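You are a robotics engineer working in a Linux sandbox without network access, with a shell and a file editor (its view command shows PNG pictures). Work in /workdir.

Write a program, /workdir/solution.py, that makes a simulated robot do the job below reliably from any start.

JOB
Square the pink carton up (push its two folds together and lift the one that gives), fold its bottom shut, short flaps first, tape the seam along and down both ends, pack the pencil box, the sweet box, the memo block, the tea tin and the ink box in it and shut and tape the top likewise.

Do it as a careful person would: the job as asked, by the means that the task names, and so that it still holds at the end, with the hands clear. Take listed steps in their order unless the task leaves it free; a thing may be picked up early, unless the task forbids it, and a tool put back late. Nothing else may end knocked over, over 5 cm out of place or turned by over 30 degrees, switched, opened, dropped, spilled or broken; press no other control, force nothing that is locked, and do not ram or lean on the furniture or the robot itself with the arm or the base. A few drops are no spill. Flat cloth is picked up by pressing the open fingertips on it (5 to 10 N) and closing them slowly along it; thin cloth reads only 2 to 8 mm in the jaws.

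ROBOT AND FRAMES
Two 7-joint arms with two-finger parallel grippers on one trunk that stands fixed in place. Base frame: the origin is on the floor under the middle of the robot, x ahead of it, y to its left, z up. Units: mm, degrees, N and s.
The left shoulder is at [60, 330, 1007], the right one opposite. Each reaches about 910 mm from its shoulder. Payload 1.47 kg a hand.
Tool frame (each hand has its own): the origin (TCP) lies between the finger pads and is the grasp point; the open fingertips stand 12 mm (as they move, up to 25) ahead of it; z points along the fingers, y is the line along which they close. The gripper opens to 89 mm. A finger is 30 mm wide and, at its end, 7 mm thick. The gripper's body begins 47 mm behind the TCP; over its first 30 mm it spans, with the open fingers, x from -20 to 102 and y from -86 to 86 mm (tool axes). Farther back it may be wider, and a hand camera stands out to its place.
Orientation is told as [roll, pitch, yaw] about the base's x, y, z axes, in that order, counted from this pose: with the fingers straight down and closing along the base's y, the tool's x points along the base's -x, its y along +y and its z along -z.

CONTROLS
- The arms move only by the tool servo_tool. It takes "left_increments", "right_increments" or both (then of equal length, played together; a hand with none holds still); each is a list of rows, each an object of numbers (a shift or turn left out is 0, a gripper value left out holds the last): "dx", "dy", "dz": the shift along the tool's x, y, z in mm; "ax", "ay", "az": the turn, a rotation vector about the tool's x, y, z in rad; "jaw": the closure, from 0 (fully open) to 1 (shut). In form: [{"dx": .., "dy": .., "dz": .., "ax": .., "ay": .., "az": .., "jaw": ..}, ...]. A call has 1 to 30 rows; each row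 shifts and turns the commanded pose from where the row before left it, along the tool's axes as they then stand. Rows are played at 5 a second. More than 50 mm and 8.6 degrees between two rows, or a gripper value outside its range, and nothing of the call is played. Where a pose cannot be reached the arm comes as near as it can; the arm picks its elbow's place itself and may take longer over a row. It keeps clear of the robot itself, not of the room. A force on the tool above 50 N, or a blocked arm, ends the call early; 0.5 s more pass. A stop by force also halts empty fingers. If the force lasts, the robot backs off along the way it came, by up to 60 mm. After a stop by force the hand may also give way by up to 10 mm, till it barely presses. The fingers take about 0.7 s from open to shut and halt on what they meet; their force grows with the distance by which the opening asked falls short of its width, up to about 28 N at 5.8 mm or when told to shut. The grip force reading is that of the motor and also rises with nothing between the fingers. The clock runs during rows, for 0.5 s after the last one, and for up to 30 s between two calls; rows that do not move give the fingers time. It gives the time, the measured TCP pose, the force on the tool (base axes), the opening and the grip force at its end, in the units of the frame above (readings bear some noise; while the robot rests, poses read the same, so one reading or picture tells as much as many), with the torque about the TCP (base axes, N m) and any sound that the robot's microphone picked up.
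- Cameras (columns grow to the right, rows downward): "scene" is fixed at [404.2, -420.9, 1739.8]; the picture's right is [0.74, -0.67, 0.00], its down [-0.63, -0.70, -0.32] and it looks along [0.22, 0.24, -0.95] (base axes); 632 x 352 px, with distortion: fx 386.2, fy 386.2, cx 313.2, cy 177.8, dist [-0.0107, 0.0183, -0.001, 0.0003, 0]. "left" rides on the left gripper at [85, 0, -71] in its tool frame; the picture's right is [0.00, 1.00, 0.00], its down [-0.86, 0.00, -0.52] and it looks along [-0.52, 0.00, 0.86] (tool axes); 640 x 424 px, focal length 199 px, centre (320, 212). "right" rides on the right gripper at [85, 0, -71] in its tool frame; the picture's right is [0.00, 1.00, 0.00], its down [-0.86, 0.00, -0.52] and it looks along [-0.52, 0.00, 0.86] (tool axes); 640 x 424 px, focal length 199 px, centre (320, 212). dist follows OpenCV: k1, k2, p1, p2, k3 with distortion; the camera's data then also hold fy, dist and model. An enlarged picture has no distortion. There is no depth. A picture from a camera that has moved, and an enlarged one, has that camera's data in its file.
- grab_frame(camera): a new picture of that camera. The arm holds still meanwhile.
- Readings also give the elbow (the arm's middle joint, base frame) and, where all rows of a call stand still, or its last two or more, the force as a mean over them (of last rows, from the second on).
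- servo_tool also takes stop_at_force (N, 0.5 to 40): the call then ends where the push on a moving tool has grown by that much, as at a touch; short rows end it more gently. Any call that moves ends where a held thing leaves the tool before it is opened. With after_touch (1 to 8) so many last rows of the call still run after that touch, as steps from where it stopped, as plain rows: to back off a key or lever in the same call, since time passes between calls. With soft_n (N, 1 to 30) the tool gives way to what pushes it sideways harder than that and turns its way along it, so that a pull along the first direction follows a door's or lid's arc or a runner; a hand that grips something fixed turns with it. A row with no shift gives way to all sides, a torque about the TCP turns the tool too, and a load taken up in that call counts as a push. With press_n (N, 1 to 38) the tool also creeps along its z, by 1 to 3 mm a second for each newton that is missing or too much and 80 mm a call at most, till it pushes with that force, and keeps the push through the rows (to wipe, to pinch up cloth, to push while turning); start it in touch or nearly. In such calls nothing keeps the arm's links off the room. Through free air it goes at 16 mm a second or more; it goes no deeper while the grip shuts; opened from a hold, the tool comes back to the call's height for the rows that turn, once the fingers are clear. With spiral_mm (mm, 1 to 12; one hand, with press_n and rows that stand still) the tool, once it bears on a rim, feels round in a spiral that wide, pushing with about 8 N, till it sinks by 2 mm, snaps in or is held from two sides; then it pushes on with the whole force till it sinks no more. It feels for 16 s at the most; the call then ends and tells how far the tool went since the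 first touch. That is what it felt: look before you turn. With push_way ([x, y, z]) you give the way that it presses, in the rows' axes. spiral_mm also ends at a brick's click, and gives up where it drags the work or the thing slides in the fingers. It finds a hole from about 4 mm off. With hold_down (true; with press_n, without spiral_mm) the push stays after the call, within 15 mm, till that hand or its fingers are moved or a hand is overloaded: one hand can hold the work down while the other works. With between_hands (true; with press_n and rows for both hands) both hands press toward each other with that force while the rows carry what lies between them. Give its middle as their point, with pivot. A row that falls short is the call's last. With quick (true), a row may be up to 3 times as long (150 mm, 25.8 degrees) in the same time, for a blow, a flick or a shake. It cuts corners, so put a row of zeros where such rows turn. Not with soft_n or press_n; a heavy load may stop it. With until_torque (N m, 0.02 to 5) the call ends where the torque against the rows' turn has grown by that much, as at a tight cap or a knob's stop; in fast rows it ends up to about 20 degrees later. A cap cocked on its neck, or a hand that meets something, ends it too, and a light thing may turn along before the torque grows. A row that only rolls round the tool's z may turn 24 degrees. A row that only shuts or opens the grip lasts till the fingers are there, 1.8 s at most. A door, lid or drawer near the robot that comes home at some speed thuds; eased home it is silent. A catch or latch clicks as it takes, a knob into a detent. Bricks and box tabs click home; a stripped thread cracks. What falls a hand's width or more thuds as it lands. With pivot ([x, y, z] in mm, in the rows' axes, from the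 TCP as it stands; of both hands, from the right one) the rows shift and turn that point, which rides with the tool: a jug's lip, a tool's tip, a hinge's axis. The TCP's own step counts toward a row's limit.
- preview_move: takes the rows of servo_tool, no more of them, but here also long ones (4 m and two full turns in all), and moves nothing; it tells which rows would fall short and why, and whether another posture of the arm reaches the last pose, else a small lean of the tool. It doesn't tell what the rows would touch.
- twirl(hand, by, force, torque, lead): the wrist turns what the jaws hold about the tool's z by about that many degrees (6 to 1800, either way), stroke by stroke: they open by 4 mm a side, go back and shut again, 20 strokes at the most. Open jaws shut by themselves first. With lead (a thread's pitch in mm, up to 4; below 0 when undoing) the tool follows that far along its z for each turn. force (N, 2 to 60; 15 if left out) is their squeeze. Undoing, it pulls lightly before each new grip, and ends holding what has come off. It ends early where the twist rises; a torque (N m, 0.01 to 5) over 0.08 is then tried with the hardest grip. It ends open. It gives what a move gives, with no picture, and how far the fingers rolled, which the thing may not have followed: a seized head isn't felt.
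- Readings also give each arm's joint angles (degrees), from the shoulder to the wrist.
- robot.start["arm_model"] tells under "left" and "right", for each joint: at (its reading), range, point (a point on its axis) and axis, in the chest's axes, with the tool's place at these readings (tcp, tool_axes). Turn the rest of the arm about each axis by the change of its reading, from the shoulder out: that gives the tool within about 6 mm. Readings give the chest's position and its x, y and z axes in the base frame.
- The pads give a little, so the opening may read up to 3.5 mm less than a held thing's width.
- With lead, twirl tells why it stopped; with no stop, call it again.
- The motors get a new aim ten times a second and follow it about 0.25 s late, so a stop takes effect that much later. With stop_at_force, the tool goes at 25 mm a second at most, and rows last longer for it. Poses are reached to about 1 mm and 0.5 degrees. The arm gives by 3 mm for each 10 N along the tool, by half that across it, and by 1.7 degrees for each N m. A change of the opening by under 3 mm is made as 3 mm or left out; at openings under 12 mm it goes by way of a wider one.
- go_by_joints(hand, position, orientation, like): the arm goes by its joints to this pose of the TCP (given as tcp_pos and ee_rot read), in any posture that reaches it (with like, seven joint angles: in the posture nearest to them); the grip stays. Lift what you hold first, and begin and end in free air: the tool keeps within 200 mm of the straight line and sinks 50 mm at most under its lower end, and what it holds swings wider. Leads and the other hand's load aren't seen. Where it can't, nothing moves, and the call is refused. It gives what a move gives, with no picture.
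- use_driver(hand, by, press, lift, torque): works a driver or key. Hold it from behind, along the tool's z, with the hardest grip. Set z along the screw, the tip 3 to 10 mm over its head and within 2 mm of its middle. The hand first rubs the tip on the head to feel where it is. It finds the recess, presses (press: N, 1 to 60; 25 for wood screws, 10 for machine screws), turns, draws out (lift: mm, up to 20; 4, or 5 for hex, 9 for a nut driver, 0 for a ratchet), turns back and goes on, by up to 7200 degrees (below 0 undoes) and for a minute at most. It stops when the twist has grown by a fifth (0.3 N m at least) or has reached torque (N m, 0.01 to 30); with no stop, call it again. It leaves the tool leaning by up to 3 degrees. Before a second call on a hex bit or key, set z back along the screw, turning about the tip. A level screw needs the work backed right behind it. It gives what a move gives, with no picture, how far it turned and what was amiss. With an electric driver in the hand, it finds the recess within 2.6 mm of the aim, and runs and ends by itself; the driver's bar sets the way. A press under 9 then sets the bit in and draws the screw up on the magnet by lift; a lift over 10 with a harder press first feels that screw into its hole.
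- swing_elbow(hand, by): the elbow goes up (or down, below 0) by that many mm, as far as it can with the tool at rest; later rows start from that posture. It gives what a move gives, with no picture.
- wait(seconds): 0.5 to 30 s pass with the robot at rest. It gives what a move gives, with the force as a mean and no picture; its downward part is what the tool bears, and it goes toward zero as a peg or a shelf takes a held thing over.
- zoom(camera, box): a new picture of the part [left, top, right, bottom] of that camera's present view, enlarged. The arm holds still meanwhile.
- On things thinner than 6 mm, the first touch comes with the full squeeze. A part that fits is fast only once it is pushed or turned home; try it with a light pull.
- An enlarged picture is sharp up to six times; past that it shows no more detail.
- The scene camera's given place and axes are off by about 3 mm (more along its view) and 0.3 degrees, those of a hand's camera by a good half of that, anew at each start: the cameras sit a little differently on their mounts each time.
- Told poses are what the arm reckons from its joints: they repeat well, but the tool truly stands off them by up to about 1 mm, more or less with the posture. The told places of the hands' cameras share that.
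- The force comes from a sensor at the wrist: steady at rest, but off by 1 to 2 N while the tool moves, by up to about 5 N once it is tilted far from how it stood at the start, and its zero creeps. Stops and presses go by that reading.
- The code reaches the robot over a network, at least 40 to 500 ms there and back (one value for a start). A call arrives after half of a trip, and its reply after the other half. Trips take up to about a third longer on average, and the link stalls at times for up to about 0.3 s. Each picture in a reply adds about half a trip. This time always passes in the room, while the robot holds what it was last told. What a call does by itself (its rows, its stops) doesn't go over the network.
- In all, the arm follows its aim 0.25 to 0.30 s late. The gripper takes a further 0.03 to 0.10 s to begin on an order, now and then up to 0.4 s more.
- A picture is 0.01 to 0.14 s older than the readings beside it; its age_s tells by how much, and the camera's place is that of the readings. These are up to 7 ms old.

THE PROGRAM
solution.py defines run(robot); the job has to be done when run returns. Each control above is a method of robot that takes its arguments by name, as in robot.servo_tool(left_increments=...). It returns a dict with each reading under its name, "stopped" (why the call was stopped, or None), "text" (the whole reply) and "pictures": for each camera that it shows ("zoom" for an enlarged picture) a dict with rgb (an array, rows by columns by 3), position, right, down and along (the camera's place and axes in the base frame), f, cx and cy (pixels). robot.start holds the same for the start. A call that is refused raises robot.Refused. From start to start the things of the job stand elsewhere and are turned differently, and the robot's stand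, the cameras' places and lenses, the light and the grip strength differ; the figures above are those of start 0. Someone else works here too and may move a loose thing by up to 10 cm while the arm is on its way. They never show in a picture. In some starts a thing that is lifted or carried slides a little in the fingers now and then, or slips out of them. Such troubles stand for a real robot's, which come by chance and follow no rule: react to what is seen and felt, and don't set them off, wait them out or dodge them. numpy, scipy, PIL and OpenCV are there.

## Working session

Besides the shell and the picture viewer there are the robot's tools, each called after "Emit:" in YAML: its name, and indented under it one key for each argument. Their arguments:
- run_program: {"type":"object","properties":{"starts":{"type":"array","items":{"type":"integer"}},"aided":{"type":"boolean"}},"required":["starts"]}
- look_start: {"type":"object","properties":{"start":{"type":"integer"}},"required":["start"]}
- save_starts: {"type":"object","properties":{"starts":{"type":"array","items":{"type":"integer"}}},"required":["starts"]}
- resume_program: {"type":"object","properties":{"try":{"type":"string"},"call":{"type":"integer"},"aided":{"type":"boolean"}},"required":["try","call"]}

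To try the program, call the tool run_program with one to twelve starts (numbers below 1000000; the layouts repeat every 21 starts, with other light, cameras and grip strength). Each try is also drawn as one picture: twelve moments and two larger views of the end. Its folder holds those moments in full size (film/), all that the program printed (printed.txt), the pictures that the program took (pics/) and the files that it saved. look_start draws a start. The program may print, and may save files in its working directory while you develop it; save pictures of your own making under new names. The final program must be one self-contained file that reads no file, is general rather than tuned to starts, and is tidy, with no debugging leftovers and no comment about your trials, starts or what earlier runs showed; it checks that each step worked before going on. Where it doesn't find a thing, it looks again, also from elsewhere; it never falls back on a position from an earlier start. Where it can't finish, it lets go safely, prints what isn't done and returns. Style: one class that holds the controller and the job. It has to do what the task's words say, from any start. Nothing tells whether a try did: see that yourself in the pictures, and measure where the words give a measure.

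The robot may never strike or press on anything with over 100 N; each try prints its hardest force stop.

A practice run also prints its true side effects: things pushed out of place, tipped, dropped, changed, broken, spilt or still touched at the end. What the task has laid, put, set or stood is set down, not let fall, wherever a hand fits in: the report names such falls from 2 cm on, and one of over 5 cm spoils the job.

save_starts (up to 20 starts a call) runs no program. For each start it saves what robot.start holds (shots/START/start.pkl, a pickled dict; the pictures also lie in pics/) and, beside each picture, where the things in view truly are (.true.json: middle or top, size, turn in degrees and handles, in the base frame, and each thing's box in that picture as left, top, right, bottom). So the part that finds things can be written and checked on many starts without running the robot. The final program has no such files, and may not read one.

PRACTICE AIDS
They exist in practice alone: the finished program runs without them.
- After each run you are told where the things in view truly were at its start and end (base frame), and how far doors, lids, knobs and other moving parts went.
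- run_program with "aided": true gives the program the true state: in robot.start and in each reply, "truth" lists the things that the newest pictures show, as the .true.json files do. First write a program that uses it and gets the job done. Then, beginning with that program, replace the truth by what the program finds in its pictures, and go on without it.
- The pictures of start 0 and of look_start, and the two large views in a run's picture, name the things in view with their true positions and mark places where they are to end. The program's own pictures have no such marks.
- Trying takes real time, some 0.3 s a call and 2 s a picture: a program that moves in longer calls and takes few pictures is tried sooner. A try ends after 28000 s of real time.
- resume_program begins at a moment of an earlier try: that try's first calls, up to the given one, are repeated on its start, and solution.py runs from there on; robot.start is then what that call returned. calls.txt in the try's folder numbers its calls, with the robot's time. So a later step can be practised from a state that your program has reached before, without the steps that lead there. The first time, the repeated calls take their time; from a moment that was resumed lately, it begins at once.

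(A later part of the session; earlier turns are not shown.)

```bash
cd /workdir && sed -n '/-- taping/,/-- packing/p' src/job.py
```

```text
    # ------------------------------------------------------------------ taping

    @staticmethod
    def gun_grip(frame, origin, grip):
        """The hand's pose on the handle of a gun that has these axes and origin."""
        return origin + frame @ vec(grip[0], 0, grip[1]), frame @ leaning(X, grip[2], X)

    def gun_axes(self, lean):
        """The gun's axes over the seam, its handle leaning toward the robot's end."""
        travel = -heading(self.yaw)
        head, side = -Z * cos(lean) - travel * sin(lean), np.cross(Z, travel)
        return np.column_stack([head, np.cross(side, head), side])

    def roller_at(self, point, lean):
        """The hand's pose that puts the roller at a point."""
        frame = self.gun_axes(lean)
        return self.gun_grip(frame, point - frame @ ROLLER, self.grip)

    def lying_grip(self, middle, yaw):
        return self.gun_grip(turned(Z, yaw), middle + GUN_HEIGHT * Z, self.grip)

    def gun_swing(self, middle, yaw):
        """The hand's way from the lying gun to the upright one; the heavy head stays low."""
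        lying = middle + turned(Z, yaw) @ ROLLER + (GUN_HEIGHT + 20) * Z, turned(Z, yaw)
        upright = GUN_SPOT + vec(0, 40, 45), self.gun_axes(3)
        way = [between(lying, upright, share) for share in np.linspace(0, 1, 7)]
        return [self.gun_grip(frame, roller - frame @ ROLLER, self.grip) for roller, frame in way]

    def slide_gun(self, hub):
        """Slide the tape gun by its roll, whose top is at `hub`, to free room."""
        for tilt, way in product((0, 25, 45), map(heading, range(0, 360, 30))):
            start, goal = (tip_at(point, leaning(way, tilt, way), -16 * (tilt > 0), 80)
                           for point in (hub, vec(*GUN_SPOT[:2], hub[2])))
            path = [raised(start, 100), start, goal]
            if self.clear_of_carton(path, 0) and self.best_posture("right", path, wide=False)[0] > 10:
                return self.drag("right", start, goal, 80)
        raise RuntimeError("the tape gun is out of reach")

    def lead_gun(self, path, width=22):
        """Grip a part of the gun, so wide, at the first pose, lead it through the others and let go."""
        self.prepare("right", [raised(path[0], 100), *path], plain=True)
        self.move(right=[raised(path[0], 100) + (width + 33,), raised(path[0], 50)], step=45)
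        if not self.move(right=path[0], step=5, touch=6) and abs(self.jaws("right", 0) - width) < 8:
            self.move(right=path[1:], step=14, turn=6)
        self.jaws("right", width + 33)
        clear = drawn_back(self.aim["right"], 60)
        self.move(right=[clear, raised(clear, 50)], step=15)

    def lay_gun_down(self, middle, yaw):
        """Grip the roll of a gun that stands on its edge, and tip it over in free room."""
        along = heading(yaw)
        for sense, lean in product((1, -1), (0, 20, 35)):
            axes, way = leaning(along, lean, -along), heading(yaw - 90 * sense)
            turns = [turned(along, sense * angle) for angle in (0, 25, 50)]
            path = [(middle + 131 * along + 88 * Z, axes)]
            path += [(GUN_SPOT - 30 * way + turn @ (88 * Z - 27 * way), turn @ axes) for turn in turns]
            if self.best_posture("right", [raised(path[0], 100), *path], wide=False)[0] > 10:
                return self.lead_gun(path, 55)
        raise RuntimeError("the tape gun is out of reach")

    def drag_gun(self, middle, yaw, side, goal, goal_yaw):
        """Slide the lying gun to a goal by its handle, and turn it in free room on the way."""
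        turning = [(GUN_SPOT - 120 * heading(angle), angle)
                   for angle in yaw + wrap(goal_yaw - yaw) * np.linspace(0, 1, 7)]
        places = [(middle, yaw), *turning, (goal, goal_yaw)]
        for camera in (1, -1):
            path = [(place + 15 * heading(angle) + GUN_HEIGHT * Z, tool_axes(-Z, camera * heading(angle)))
                    for place, angle in places]
            if self.clear_of_carton(path[:1], 0) and self.best_posture("right", path, wide=False)[0] > 0:
                return self.lead_gun(path)
        self.slide_gun(middle + turned(Z, yaw) @ (HUB * (1, side, 1)) + GUN_HEIGHT * Z)

    def turn_gun_over(self, middle, yaw):
        """Turn the gun end over end: it rises with the hand, and pivots in the fingers going down."""
        way = heading(yaw)
        self.lead_gun([(middle + ahead * way + height * Z, leaning(way, lean, way))
                       for ahead, height, lean in SOMERSAULT])

    def find_handy_gun(self):
        """Find the tape gun; if it has fallen, first bring it back to where it was taken from."""
        def lies_at(goal, goal_yaw):
            return np.linalg.norm(middle - goal) < 45 and abs(wrap(yaw - goal_yaw)) < 13

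        crosswise = GUN_SPOT - 130 * heading(72), 72
        for _ in range(8):
            middle, yaw, side = self.find_gun()
            goal = (self.gun_home or (middle, yaw)) if side > 0 else crosswise
            if side == 0:
                self.lay_gun_down(middle, yaw)
            elif not lies_at(*goal):
                self.drag_gun(middle, yaw, side, *goal)
            elif side < 0:
                self.turn_gun_over(middle, yaw)
            else:
                self.gun_home = None
                return middle, yaw
        raise RuntimeError("the tape gun does not lie handy")

    def take_gun(self, after):
        """Grip the tape gun, in a posture that also suits the poses `after` it, and stand it up."""
        for _ in range(4):
            found = self.find_handy_gun()
            for _ in range(3):
                above = raised(self.lying_grip(*found), 140)
                self.prepare("right", [above, raised(above, -140), *self.gun_swing(*found), *after])
                self.move(right=above, step=45)
                self.settle("right")
                expected, found = found, self.sight_gun(*found)
                if found is None or np.linalg.norm(found[0] - expected[0]) < 25:
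                    break
            if found is None:
                continue
            grip = self.lying_grip(*found)
            self.move(right=[raised(grip, 70) + (49,), raised(grip, 55)])
            if not self.move(right=grip, step=5, touch=6) and 17 < self.jaws("right", 0) < 27:
                seen = self.sight_grip()
                if seen is not None and (np.abs(seen - GUN_GRIP) < (10, 14, 7)).all():
                    self.load["right"], self.gun_home = "tape gun", found
                    self.grip_error = seen - GUN_GRIP
                    self.move(right=self.gun_swing(*found), step=22)
                    return
            self.jaws("right", 49)
            self.move(right=raised(grip, 140))
        raise RuntimeError("the tape gun could not be taken")

    def check_grip(self):
        """Follow the gun as it slides in the fingers; it must still be held well."""
        seen = self.sight_grip()
        self.require(seen is not None, "the tape gun is not seen in the hand")
        self.grip = seen - self.grip_error
        self.require((np.abs(self.grip - GUN_GRIP) < (14, 8, 7)).all(), "the tape gun has slid")

    def return_gun(self):
        with suppress(RuntimeError):
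            self.check_grip()
        self.move(right=self.gun_swing(*self.gun_home)[::-1], step=25)
        grip = self.lying_grip(*self.gun_home)
        self.move(right=raised(grip, -4), step=3, touch=5)
        self.require(not self.lost("right"), "a held thing slipped out")
        self.let_go("right", 49)
        self.gun_home, self.grip = None, GUN_GRIP
        self.move(right=[raised(grip, 60), raised(grip, 200)])

    def seam(self, level, k, height, across=0.0):
        """A point by its place along the seam toward the robot, over the top, and to the left."""
        return (self.centre - k * heading(self.yaw) + across * heading(self.yaw + 90)
                + (level + LONG_HINGE + 1.5 + height) * Z)

    def seam_corners(self, level):
        """The right hand's poses at the corners of the roller's way."""
        end = HALF_LONG + 1.5 + ROLLER_RADIUS
        return [self.roller_at(self.seam(level, k, height), lean)
                for k, height, lean in ((-end, -55, 3), (-end, 12, 3), (end, 12, 55), (end, -55, 55))]

    def tilt_offset(self, point):
        """By how much the empty right hand's force reading changes between the gun's two leans."""
        poses, forces = [self.roller_at(point, lean) for lean in (3, 55)], []
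        self.prepare("right", poses)
        for pose in poses:
            self.move(right=pose, step=45)
            forces.append(self.force("right"))
        return forces[1] - forces[0]

    def roller_force(self, lean):
        """The force on the roller: the reading less that of the gun in free air."""
        upright, offset = self.gun_tare
        force = self.force("right") - upright - offset * (lean - 3) / 52
        self.require(np.linalg.norm(force) < 18 and 17 < self.opening("right") < 28,
                     "the tape gun is caught")
        return force

    def press_roller(self, point, lean, normal, push, learn=True):
        """Bring the roller to a point of a surface, and learn from the force where that lies."""
        frame = self.gun_axes(lean)
        give = frame @ (GUN_GIVE * (normal @ frame))
        self.move(right=self.roller_at(point + self.drift - push * give, lean), step=4, turn=2)
        force = self.roller_force(lean)
        excess = max(force @ normal, np.linalg.norm(force) - 2) - push
        if learn and (excess > 0 or self.opening("right") < 24):
            self.drift = self.drift + normal * (normal @ give) * np.clip(0.9 * excess, -3, 4)
        return push + excess

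    def meet_surface(self, point, lean, normal, push, tolerance=1.3):
        for _ in range(12):
            if abs(self.press_roller(point, lean, normal, push) - push) < tolerance:
                return
        raise RuntimeError("the roller does not bear on the carton")

    def run_tape(self, level):
        """With the gun, run tape up the far end, along the seam and down the near end, and cut it."""
        along, end = heading(self.yaw), HALF_LONG + 1.5 + ROLLER_RADIUS
        place = partial(self.seam, level)

        def gun(k, height, lean, across=0.0):
            return self.roller_at(place(k, height, across) + self.drift, lean)

        def hold(height, opening=62):
            """The left fingers astride the seam, one on each long flap."""
            return tip_at(place(50, height), leaning(heading(self.yaw - 30), 35, Z), -16, 62) + (opening,)

        def anchor(height, across=58):
            """The left fingers beside the tape's way."""
            return tip_at(place(10, height, across), leaning(heading(self.yaw - 90), 55, Z), -16, 62)

        self.drift = np.zeros(3)
        offset = self.tilt_offset(place(-60, 40, -260))
        self.prepare("left", [hold(130)[:2], hold(0)[:2], anchor(50, 90), anchor(0)])
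        self.move(left=[hold(130, 80), hold(75, 80)])
        self.close_in(left=hold(44, 80))
        self.move(left=[hold(30, 75), hold(15, 66), hold(0), hold(-13)], step=5)
        self.require(self.force("left")[2] > 8, "the long flaps were missed")

        self.take_gun(self.seam_corners(level))
        self.check_grip()
        self.move(left=hold(-13), right=[gun(-end - 22, -55, 3, -170), gun(-end - 22, -55, 3),
                                         gun(-end - 10, -55, 3)])
        self.check_grip()
        self.gun_tare = self.force("right"), offset
        self.drift = 5 * along
        self.meet_surface(place(-end, -55), 3, along, WALL_PUSH)
        for height in (-42, -29, -16, -4):
            self.press_roller(place(-end, height), 3, along, WALL_PUSH)
        self.move(right=[gun(11 - end, 7.5, 3), gun(18 - end, 7.5, 3)], step=2)
        for k in (-100, -92, -80, -65):
            self.press_roller(place(k, ROLLER_RADIUS), 3, Z, TOP_PUSH)

        # The tape holds the flaps by now, and the left hand makes way.
        self.move(left=[hold(30), anchor(50, 90), anchor(15)], step=20)
        self.move(left=anchor(-12), step=3)
        self.meet_surface(place(-65, ROLLER_RADIUS), 3, Z, TOP_PUSH)
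        for k, lean in zip(np.linspace(-50, 96, 11), np.linspace(8, 55, 11)):
            self.press_roller(place(k, ROLLER_RADIUS), lean, Z, TOP_PUSH)
        while self.press_roller(place(k, ROLLER_RADIUS), 55, Z, TOP_PUSH, learn=False) > 2.5:
            self.require(k < end + 15, "the roller did not pass the near edge")
            k += 2
        self.drift = self.drift - along * (k + 10 - end)
        # The slanting gun would wedge itself on the edge if it went on under too much force.
        for height in (-6, -11, -17, -24):
            self.meet_surface(place(end, height), 55, -along, WALL_PUSH, 2.0)
        for height in (-34, -44, -55):
            self.press_roller(place(end, height), 55, -along, WALL_PUSH)
        # Tilting the gun up brings the blade to the wall.
        self.move(right=gun(end - 5, -52, 35), turn=2)
        self.move(right=gun(end + 8, -52, 30), step=3, turn=2)
        self.move(right=[gun(end + 40, -50, 30), gun(end + 30, -30, 25, -170), gun(0, -40, 3, -260)])
        self.return_gun()
        self.move(left=[anchor(10), anchor(80, 120)], step=15)

    def tape(self, level):
        if self.attempt and self.is_taped(level):
            return
        self.grip = GUN_GRIP
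        if (not self.stands_at(SEAM_SPOT, SEAM_YAW)
                or self.best_posture("right", self.seam_corners(level))[0] < -20):
            height = max(level, ON_BOTTOM + 28)
            self.roll_over(self.centre + height * Z, SEAM_SPOT + height * Z,
                           (self.yaw + 90, SEAM_YAW + 90), HALF_WIDE + 1.5, (-40, -40), height + 24)
            self.centre, self.yaw = SEAM_SPOT, SEAM_YAW
            self.look_again()
        self.go_to_rest(["left"])
        self.run_tape(level)
        self.go_to_rest()
        self.require(self.is_taped(level), "the tape does not lie as it should")

    # ----------------------------------------------------------------- packing
```

```bash
cd /workdir; ls; ls runs | tail -30; cat runs/073_start1033/printed.txt; echo ----; cat runs/073_start1024/printed.txt; diff -r src dev/src_073 && echo same
```

```text
__pycache__
dev
g0.png
g1.png
m.png
m1.png
m12.png
m13.png
m16.png
m2.png
m3.png
pics
runs
shots
solution.py
src
start0
069_start1008
069_start1009
069_start1010
069_start1011
070_start1003
070_start1012
070_start1013
070_start1014
070_start1015
070_start1016
070_start1017
070_start1018
070_start1019
070_start1020
070_start1021
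070_start1022
071_start1015
072_start1015
073_start1023
073_start1024
073_start1025
073_start1026
073_start1027
073_start1028
073_start1029
073_start1030
073_start1031
073_start1032
073_start1033
073_start1034
Attempt 1 to tape the top failed: a held thing slipped out
Attempt 2 to tape the top failed: the tape gun does not lie handy
Attempt 3 to tape the top failed: the tape gun does not lie handy
Attempt 4 to tape the top failed: the tape gun does not lie handy
Attempt 5 to tape the top failed: the tape gun does not lie handy
Attempt 6 to tape the top failed: the tape gun does not lie handy
Attempt 7 to tape the top failed: the tape gun does not lie handy
Attempt 8 to tape the top failed: the tape gun does not lie handy
----
Attempt 1 to move the goods aside failed: the ink box was missed
Attempt 1 to pack the sweet box failed: something is in the way
Attempt 2 to pack the sweet box failed: something is in the way
Attempt 3 to pack the sweet box failed: something is in the way
Attempt 4 to pack the sweet box failed: something is in the way
Attempt 5 to pack the sweet box failed: something is in the way
Attempt 1 to push the sweet box aside failed: the sweet box did not slide all the way
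Attempt 2 to push the sweet box aside failed: the sweet box did not slide all the way
Attempt 3 to push the sweet box aside failed: the sweet box did not slide all the way
Attempt 1 to pack the memo block failed: something is in the way
Attempt 2 to pack the memo block failed: something is in the way
Attempt 1 to push the memo block aside failed: the memo block did not slide all the way
Attempt 2 to push the memo block aside failed: the memo block did not slide all the way
Attempt 3 to push the memo block aside failed: the memo block did not slide all the way
Attempt 1 to pack the tea tin failed: something is in the way
Attempt 2 to pack the tea tin failed: something is in the way
same
```

View /workdir/runs/073_start1033/film.png

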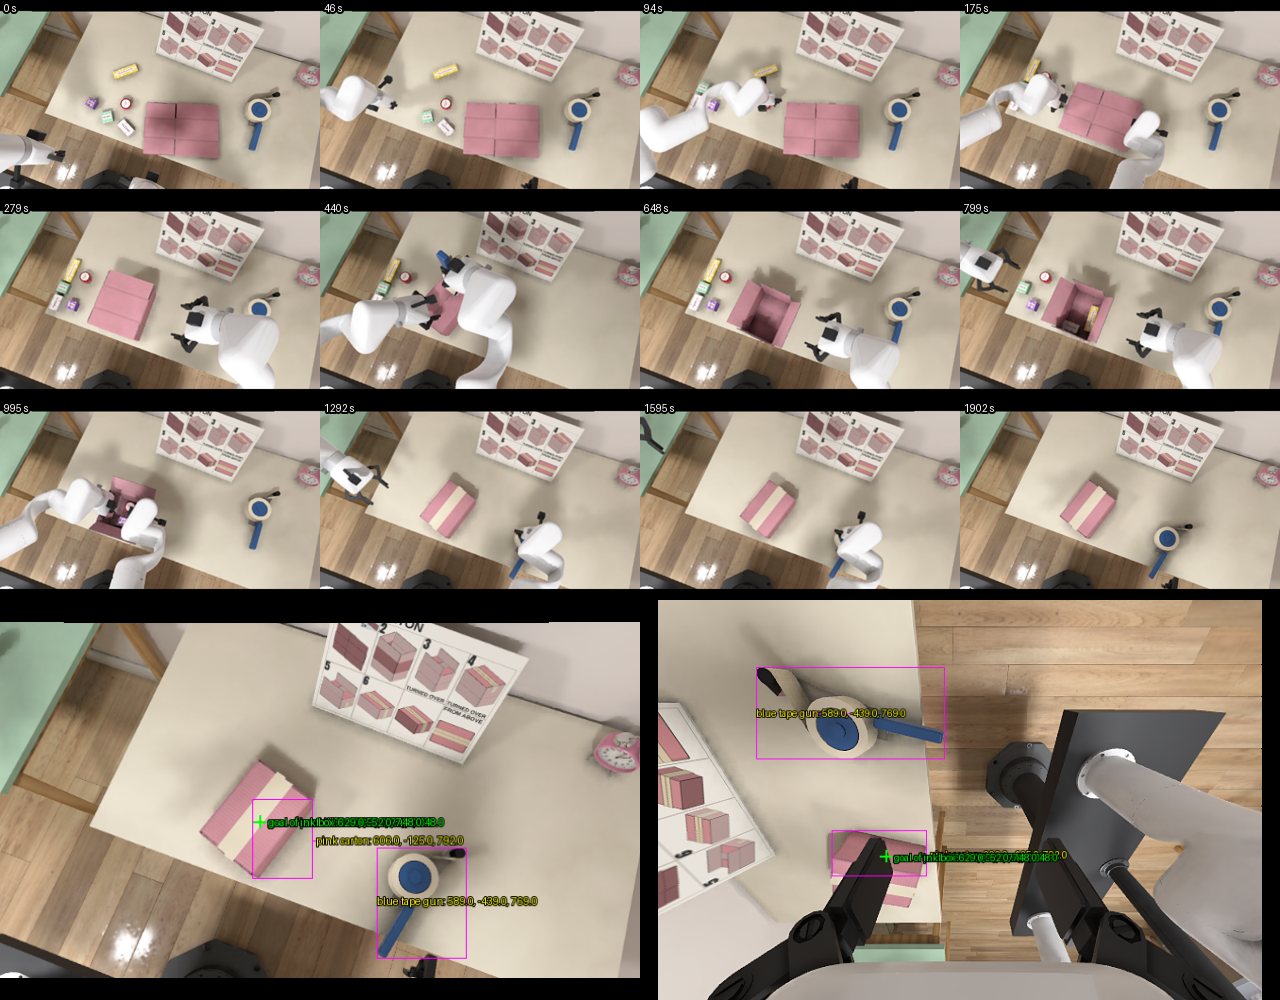

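```bash
cd /workdir; sed -n 1,205p src/job.py
```

```text
    # ------------------------------------------------------- handling the goods

    def grasp_pose(self, name, centre, grasp):
        """The left hand's pose with its fingers on the sides of a good that stands at `centre`."""
        way, tilt, offset, height = grasp
        point = (centre + way * (offset + 0.12 * tilt)
                 + Z * (max(4.0, height - 0.2 * abs(tilt)) + 16 * abs(sin(tilt))))
        return tip_at(point, leaning(way, tilt, way), opening=self.size[name][1])

    def pick_path(self, name, grasp):
        """From a look straight down on a good, by way of its grasp, to the lift."""
        centre = self.goods[name][0]
        position, axes = pose = self.grasp_pose(name, centre, grasp)
        beyond = (position + axes @ HAND_CAMERA - centre) @ grasp.way - 15
        return [(position + 120 * Z - beyond * grasp.way, axes), raised(pose, 50), pose,
                raised(pose, 50)]

    def grasp_ways(self, name, yaw):
        length, width, _ = self.size[name]
        period = 180 if length != width else 30 if name == "tea tin" else 90
        return [heading(yaw + turn) for turn in range(0, 360, period)]

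    def gap(self, points, but):
        """The least distance from points on the table to the other goods and the carton."""
        things = [(*self.goods[name], self.size[name][:2]) for name in self.goods
                  if name != but and name not in self.packed]
        if self.is_flat():
            things.append((self.centre + heading(self.yaw) * (LEFT_FOLD + RIGHT_FOLD) / 2,
                           self.yaw, (RIGHT_FOLD - LEFT_FOLD, 2 * (LONG_HINGE + FLAP))))
        else:
            things.append((self.centre, self.yaw, (2 * HALF_LONG, 2 * HALF_WIDE)))
        beyond = np.concatenate([np.abs((points - centre) @ turned(Z, yaw))[:, :2] - vec(*size) / 2
                                 for centre, yaw, size in things])
        return (np.linalg.norm(np.maximum(beyond, 0), axis=1) + np.minimum(beyond.max(axis=1), 0)).min()

    def room_for(self, name, centre, yaw, fingers=True):
        """The gap round a good at this place, and round the fingers that grip it there."""
        length, width, _ = self.size[name]
        points = [(x * length / 2, y * width / 2, 0) for x in np.linspace(-1, 1, 7) for y in (-1, 0, 1)]
        if fingers:
            points += [(x, y * (width / 2 + 20), 0) for x in (-16, 0, 16) for y in (-1, 1)]
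        return self.gap(centre + np.array(points) @ turned(Z, yaw).T, name)

    def finger_room(self, name, way):
        reach = self.size[name][1] / 2 + 20
        points = [way * x + np.cross(Z, way) * y for x in (-16, 0, 16) for y in (-reach, reach)]
        return self.gap(self.goods[name][0] + np.array(points), name)

    def clear_of_carton(self, path, splay=50):
        """Whether the hand keeps off the carton, whose flaps stand out so far, at these poses."""
        if self.is_flat():
            return True
        points = np.concatenate([position + HAND @ axes.T for position, axes in path])
        u, v, z = np.abs((points - self.centre) @ turned(Z, self.yaw)).T
        return not ((u < HALF_LONG + 8) & (v < np.clip(z - 18, 85, 85 + splay)) & (z < 180)).any()

    def choose_grasp(self, name, after, tilts, offset=0.0, height=None):
        """The left hand's easiest grasp of a good, given the poses `after` it; or None."""
        height = self.size[name][2] - 26 if height is None else height
        for tilt in tilts:
            options = []
            for way in self.grasp_ways(name, self.goods[name][1]):
                grasp, room = Grasp(way, tilt, offset, height), self.finger_room(name, way)
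                path = self.pick_path(name, grasp)
                if room > 1 and self.clear_of_carton(path):
                    ease = self.best_posture("left", path + after(grasp), wide=False)[0]
                    options.append((ease - 2 * max(0, 10 - room), grasp))
            ease, grasp = max(options, key=lambda option: option[0], default=(-np.inf, None))
            if ease > 20:
                return grasp
        return None

    def pick(self, name, grasp, after):
        """Look at a good from close by and, if it lies as expected, grip it."""
        expected, size, path = self.goods[name][0], self.size[name], self.pick_path(name, grasp)
        self.prepare("left", path + after(grasp), plain=True)
        self.move(left=path[0] + (OPEN,), step=45)
        self.settle("left")
        self.require(self.sight_good(name) or self.attempt > 2, f"the {name} is not seen")
        centre, yaw = self.goods[name]
        ways = self.grasp_ways(name, yaw)
        way = grasp.way if len(ways) > 4 else max(ways, key=lambda other: other @ grasp.way)
        self.require(np.linalg.norm(centre - expected) < 25 and way @ grasp.way > cos(15)
                     and size == self.size[name], f"the {name} lies otherwise than thought")
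        pose = self.grasp_pose(name, centre, grasp._replace(way=way))
        self.move(left=[raised(pose, 65) + (size[1] + 20,), raised(pose, 42)])
        self.require(not self.move(left=pose, step=5, touch=5), "the fingers met something")
        self.require(abs(self.jaws("left", 0) - size[1]) < 6, f"the {name} was missed")
        self.load["left"], self.grasp = name, grasp

    def lower(self, pose):
        """Lower the left hand's load to a pose; gives how far over that it met something."""
        touched = self.move(left=raised(pose, -10), step=4, touch=3)
        self.require(not self.lost("left"), "a held thing slipped out")
        self.require(touched, "a good found nothing to stand on")
        return self.pose("left")[0][2] - pose[0][2]

    def let_go(self, hand, opening):
        self.load[hand] = None
        self.jaws(hand, opening)

    def drag(self, hand, start, goal, opening):
        """Press the fingertips on a flat thing and slide it over the table, if it is felt there."""
        self.prepare(hand, [raised(start, 100), start, goal, raised(goal, 100)])
        self.move(**{hand: [raised(start, 100) + (opening,), raised(start, 24)]}, step=45)
        self.settle(hand)
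        if self.move(**{hand: raised(start, -10)}, step=3, touch=3):
            depth = self.pose(hand)[0][2] - start[0][2] - 2.5
            self.move(**{hand: [raised(start, depth), raised(goal, depth)]}, step=14, turn=3)
        self.move(**{hand: [raised(self.aim[hand], 15), raised(self.aim[hand], 100)]}, step=25)
        self.settle(hand)

    def free_shifts(self, name, toward):
        """The shifts that are open to a good; first those into free room and toward a point."""
        centre, yaw = self.goods[name]
        least = min(6, self.room_for(name, centre, yaw, False) - 1)

        def is_open(shift):
            x, y, _ = centre + shift
            return x > 530 and y < self.table_edge - 40 and all(
                self.room_for(name, centre + share * shift, yaw, False) > least
                for share in np.linspace(0.1, 1, 7))

        def cost(shift):
            end = centre + shift
            return np.linalg.norm(end - toward) + 200 * (self.room_for(name, end, yaw) < 6)

        shifts = [far * heading(angle) for angle in range(0, 360, 15) for far in (120, 60, 30)]
        return sorted(filter(is_open, shifts), key=cost)

    def slide_good(self, name, toward):
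        """Slide a good that cannot be gripped where it lies."""
        centre, yaw = self.goods[name]
        length, width, height = self.size[name]
        frame, shifts = turned(Z, yaw), self.free_shifts(name, toward)[:2]
        for rim, turn, shift, tilt, hand in product((width / 2, 6), (0, -50), shifts, (20, 42, 58), SIDE):
            limit = vec(length / 2 - rim, width / 2 - rim, 0)
            point = centre + frame @ np.clip((self.shoulder(hand) - centre) @ frame, -limit, limit)
            outward = heading(bearing(point - self.shoulder(hand)) + turn * SIDE[hand])
            start = tip_at(point + height * Z, leaning(outward, tilt, outward), -16)
            goal = start[0] + shift, start[1]
            path = [raised(start, 100), start, goal]
            if (self.clear_of_carton(path)
                    and self.best_posture(hand, path, wide=False)[0] > (10 if rim > 6 else -100)):
                return self.drag(hand, start, goal, 22 if rim > 6 else 0)
        raise RuntimeError(f"the {name} is out of reach")

    def parking_spot(self, name):
        x, inset = PARKING[name][int(self.table_edge < 305)]
        return vec(x, self.table_edge - inset, TABLE)

    def free_spots(self, name, spots):
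        return [spot for spot in spots if self.room_for(name, spot, 0) > 5]

    def spots_at_hand(self, name):
        """Spots beside the carton at which the left hand can grip a good from straight above."""
        spots = [vec(x, self.table_edge - inset, TABLE) for inset in (45, 130) for x in (640, 560, 710)]
        return [spot for spot in [self.parking_spot(name)] + spots if spot[0] < 760 and spot[1] > 170]

    def stand_at(self, spot, sag=15):
        """Stand the held good, which may hang lower by `sag`, on a spot along the table's left edge."""
        name, (position, axes) = self.load["left"], self.aim["left"]
        pose = self.grasp_pose(name, spot, self.grasp._replace(way=X))
        height = max(position[2] - pose[0][2], 60)
        self.move(left=[(vec(*position[:2], pose[0][2] + height), axes), raised(pose, height),
                        raised(pose, 44)], step=25)
        self.require(self.lower(pose) < sag, "something is in the way")
        self.let_go("left", self.size[name][1] + 20)
        self.goods[name] = spot, 0.0
        self.move(left=raised(pose, 100))

    def park(self, name, spots):
        """Move a good to the first of some spots that is free and in reach, else slide it."""
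        spots = [spot for spot in self.free_spots(name, spots)
                 if np.linalg.norm(spot - self.goods[name][0]) > 16]
        for spot in spots if self.attempt % 3 < 2 or self.is_flat() else []:
            def after(grasp):
                pose = self.grasp_pose(name, spot, grasp._replace(way=X))
                return [raised(pose, 60), pose]

            if grasp := self.choose_grasp(name, after, (0, 15, 28, 42, -20)):
                self.pick(name, grasp, after)
                return self.stand_at(spot)
        self.slide_good(name, spots[0] if spots and not self.is_flat() else vec(620, 190, TABLE))
        self.survey_goods()

    def clear_table(self):
        """Move the goods out of the way of the carton and the hands."""
        self.find_flat()
        self.survey_goods()
        tries = dict.fromkeys(GOODS, 0)
        by_the_way = [vec(x, y, TABLE) for y in (110, 40, 180) for x in (680, 580)]
        while waiting := [name for name in GOODS
                          if np.linalg.norm(self.goods[name][0] - self.parking_spot(name)) > 16]:
            name = min(waiting, key=lambda name: (
                np.linalg.norm(self.goods[name][0] - self.shoulder("left")) + 100 * tries[name]
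                + 400 * (self.room_for(name, self.parking_spot(name), 0) <= 5)))
            tries[name] += 1
            self.require(tries[name] < 7, f"the {name} could not be moved aside")
            self.park(name, [self.parking_spot(name)] + by_the_way)

    # ---------------------------------------------------------------- squaring

    def confirm_carton(self):
        """A last glance from above; fresh measurements overrule it if it objects time and again."""
```

```bash
cd /workdir; ls runs/073_start1033; wc -l runs/073_start1033/calls.txt; head -60 runs/073_start1033/calls.txt | cut -c1-200
```

```text
calls.txt
film.png
printed.txt
solution.py
988 runs/073_start1033/calls.txt
1 5.1 s go_by_joints
2 10.1 s go_by_joints
3 10.2 s zoom
4 14.9 s servo_tool
5 16.1 s wait
6 16.2 s zoom
7 16.3 s zoom
8 18.8 s servo_tool
9 20.0 s wait
10 20.1 s zoom
11 20.2 s zoom
12 21.8 s servo_tool
13 23.0 s wait
14 23.1 s zoom
15 23.2 s zoom
16 25.6 s servo_tool
17 26.8 s wait
18 26.9 s zoom
19 27.0 s zoom
20 27.8 s zoom
21 27.9 s zoom
22 31.1 s go_by_joints
23 33.8 s go_by_joints
24 33.9 s zoom
25 34.1 s zoom
26 38.2 s servo_tool
27 38.4 s zoom
28 39.9 s servo_tool
29 42.3 s servo_tool
30 44.0 s servo_tool
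31 46.2 s servo_tool
32 49.5 s servo_tool
33 50.5 s servo_tool
34 51.8 s servo_tool
35 53.5 s servo_tool
36 53.6 s zoom
37 55.5 s servo_tool
38 57.9 s servo_tool
39 59.6 s servo_tool
40 63.2 s servo_tool
41 66.4 s servo_tool
42 67.4 s servo_tool
43 68.8 s servo_tool
44 71.6 s servo_tool
45 71.7 s zoom
46 73.8 s servo_tool
47 76.2 s servo_tool
48 77.7 s servo_tool
49 82.1 s servo_tool
50 85.2 s servo_tool
51 86.2 s servo_tool
52 87.4 s servo_tool
53 90.2 s servo_tool
54 90.3 s zoom
55 91.8 s servo_tool
56 94.2 s servo_tool
57 96.0 s servo_tool
58 99.6 s servo_tool
59 102.9 s servo_tool
60 103.9 s servo_tool
```

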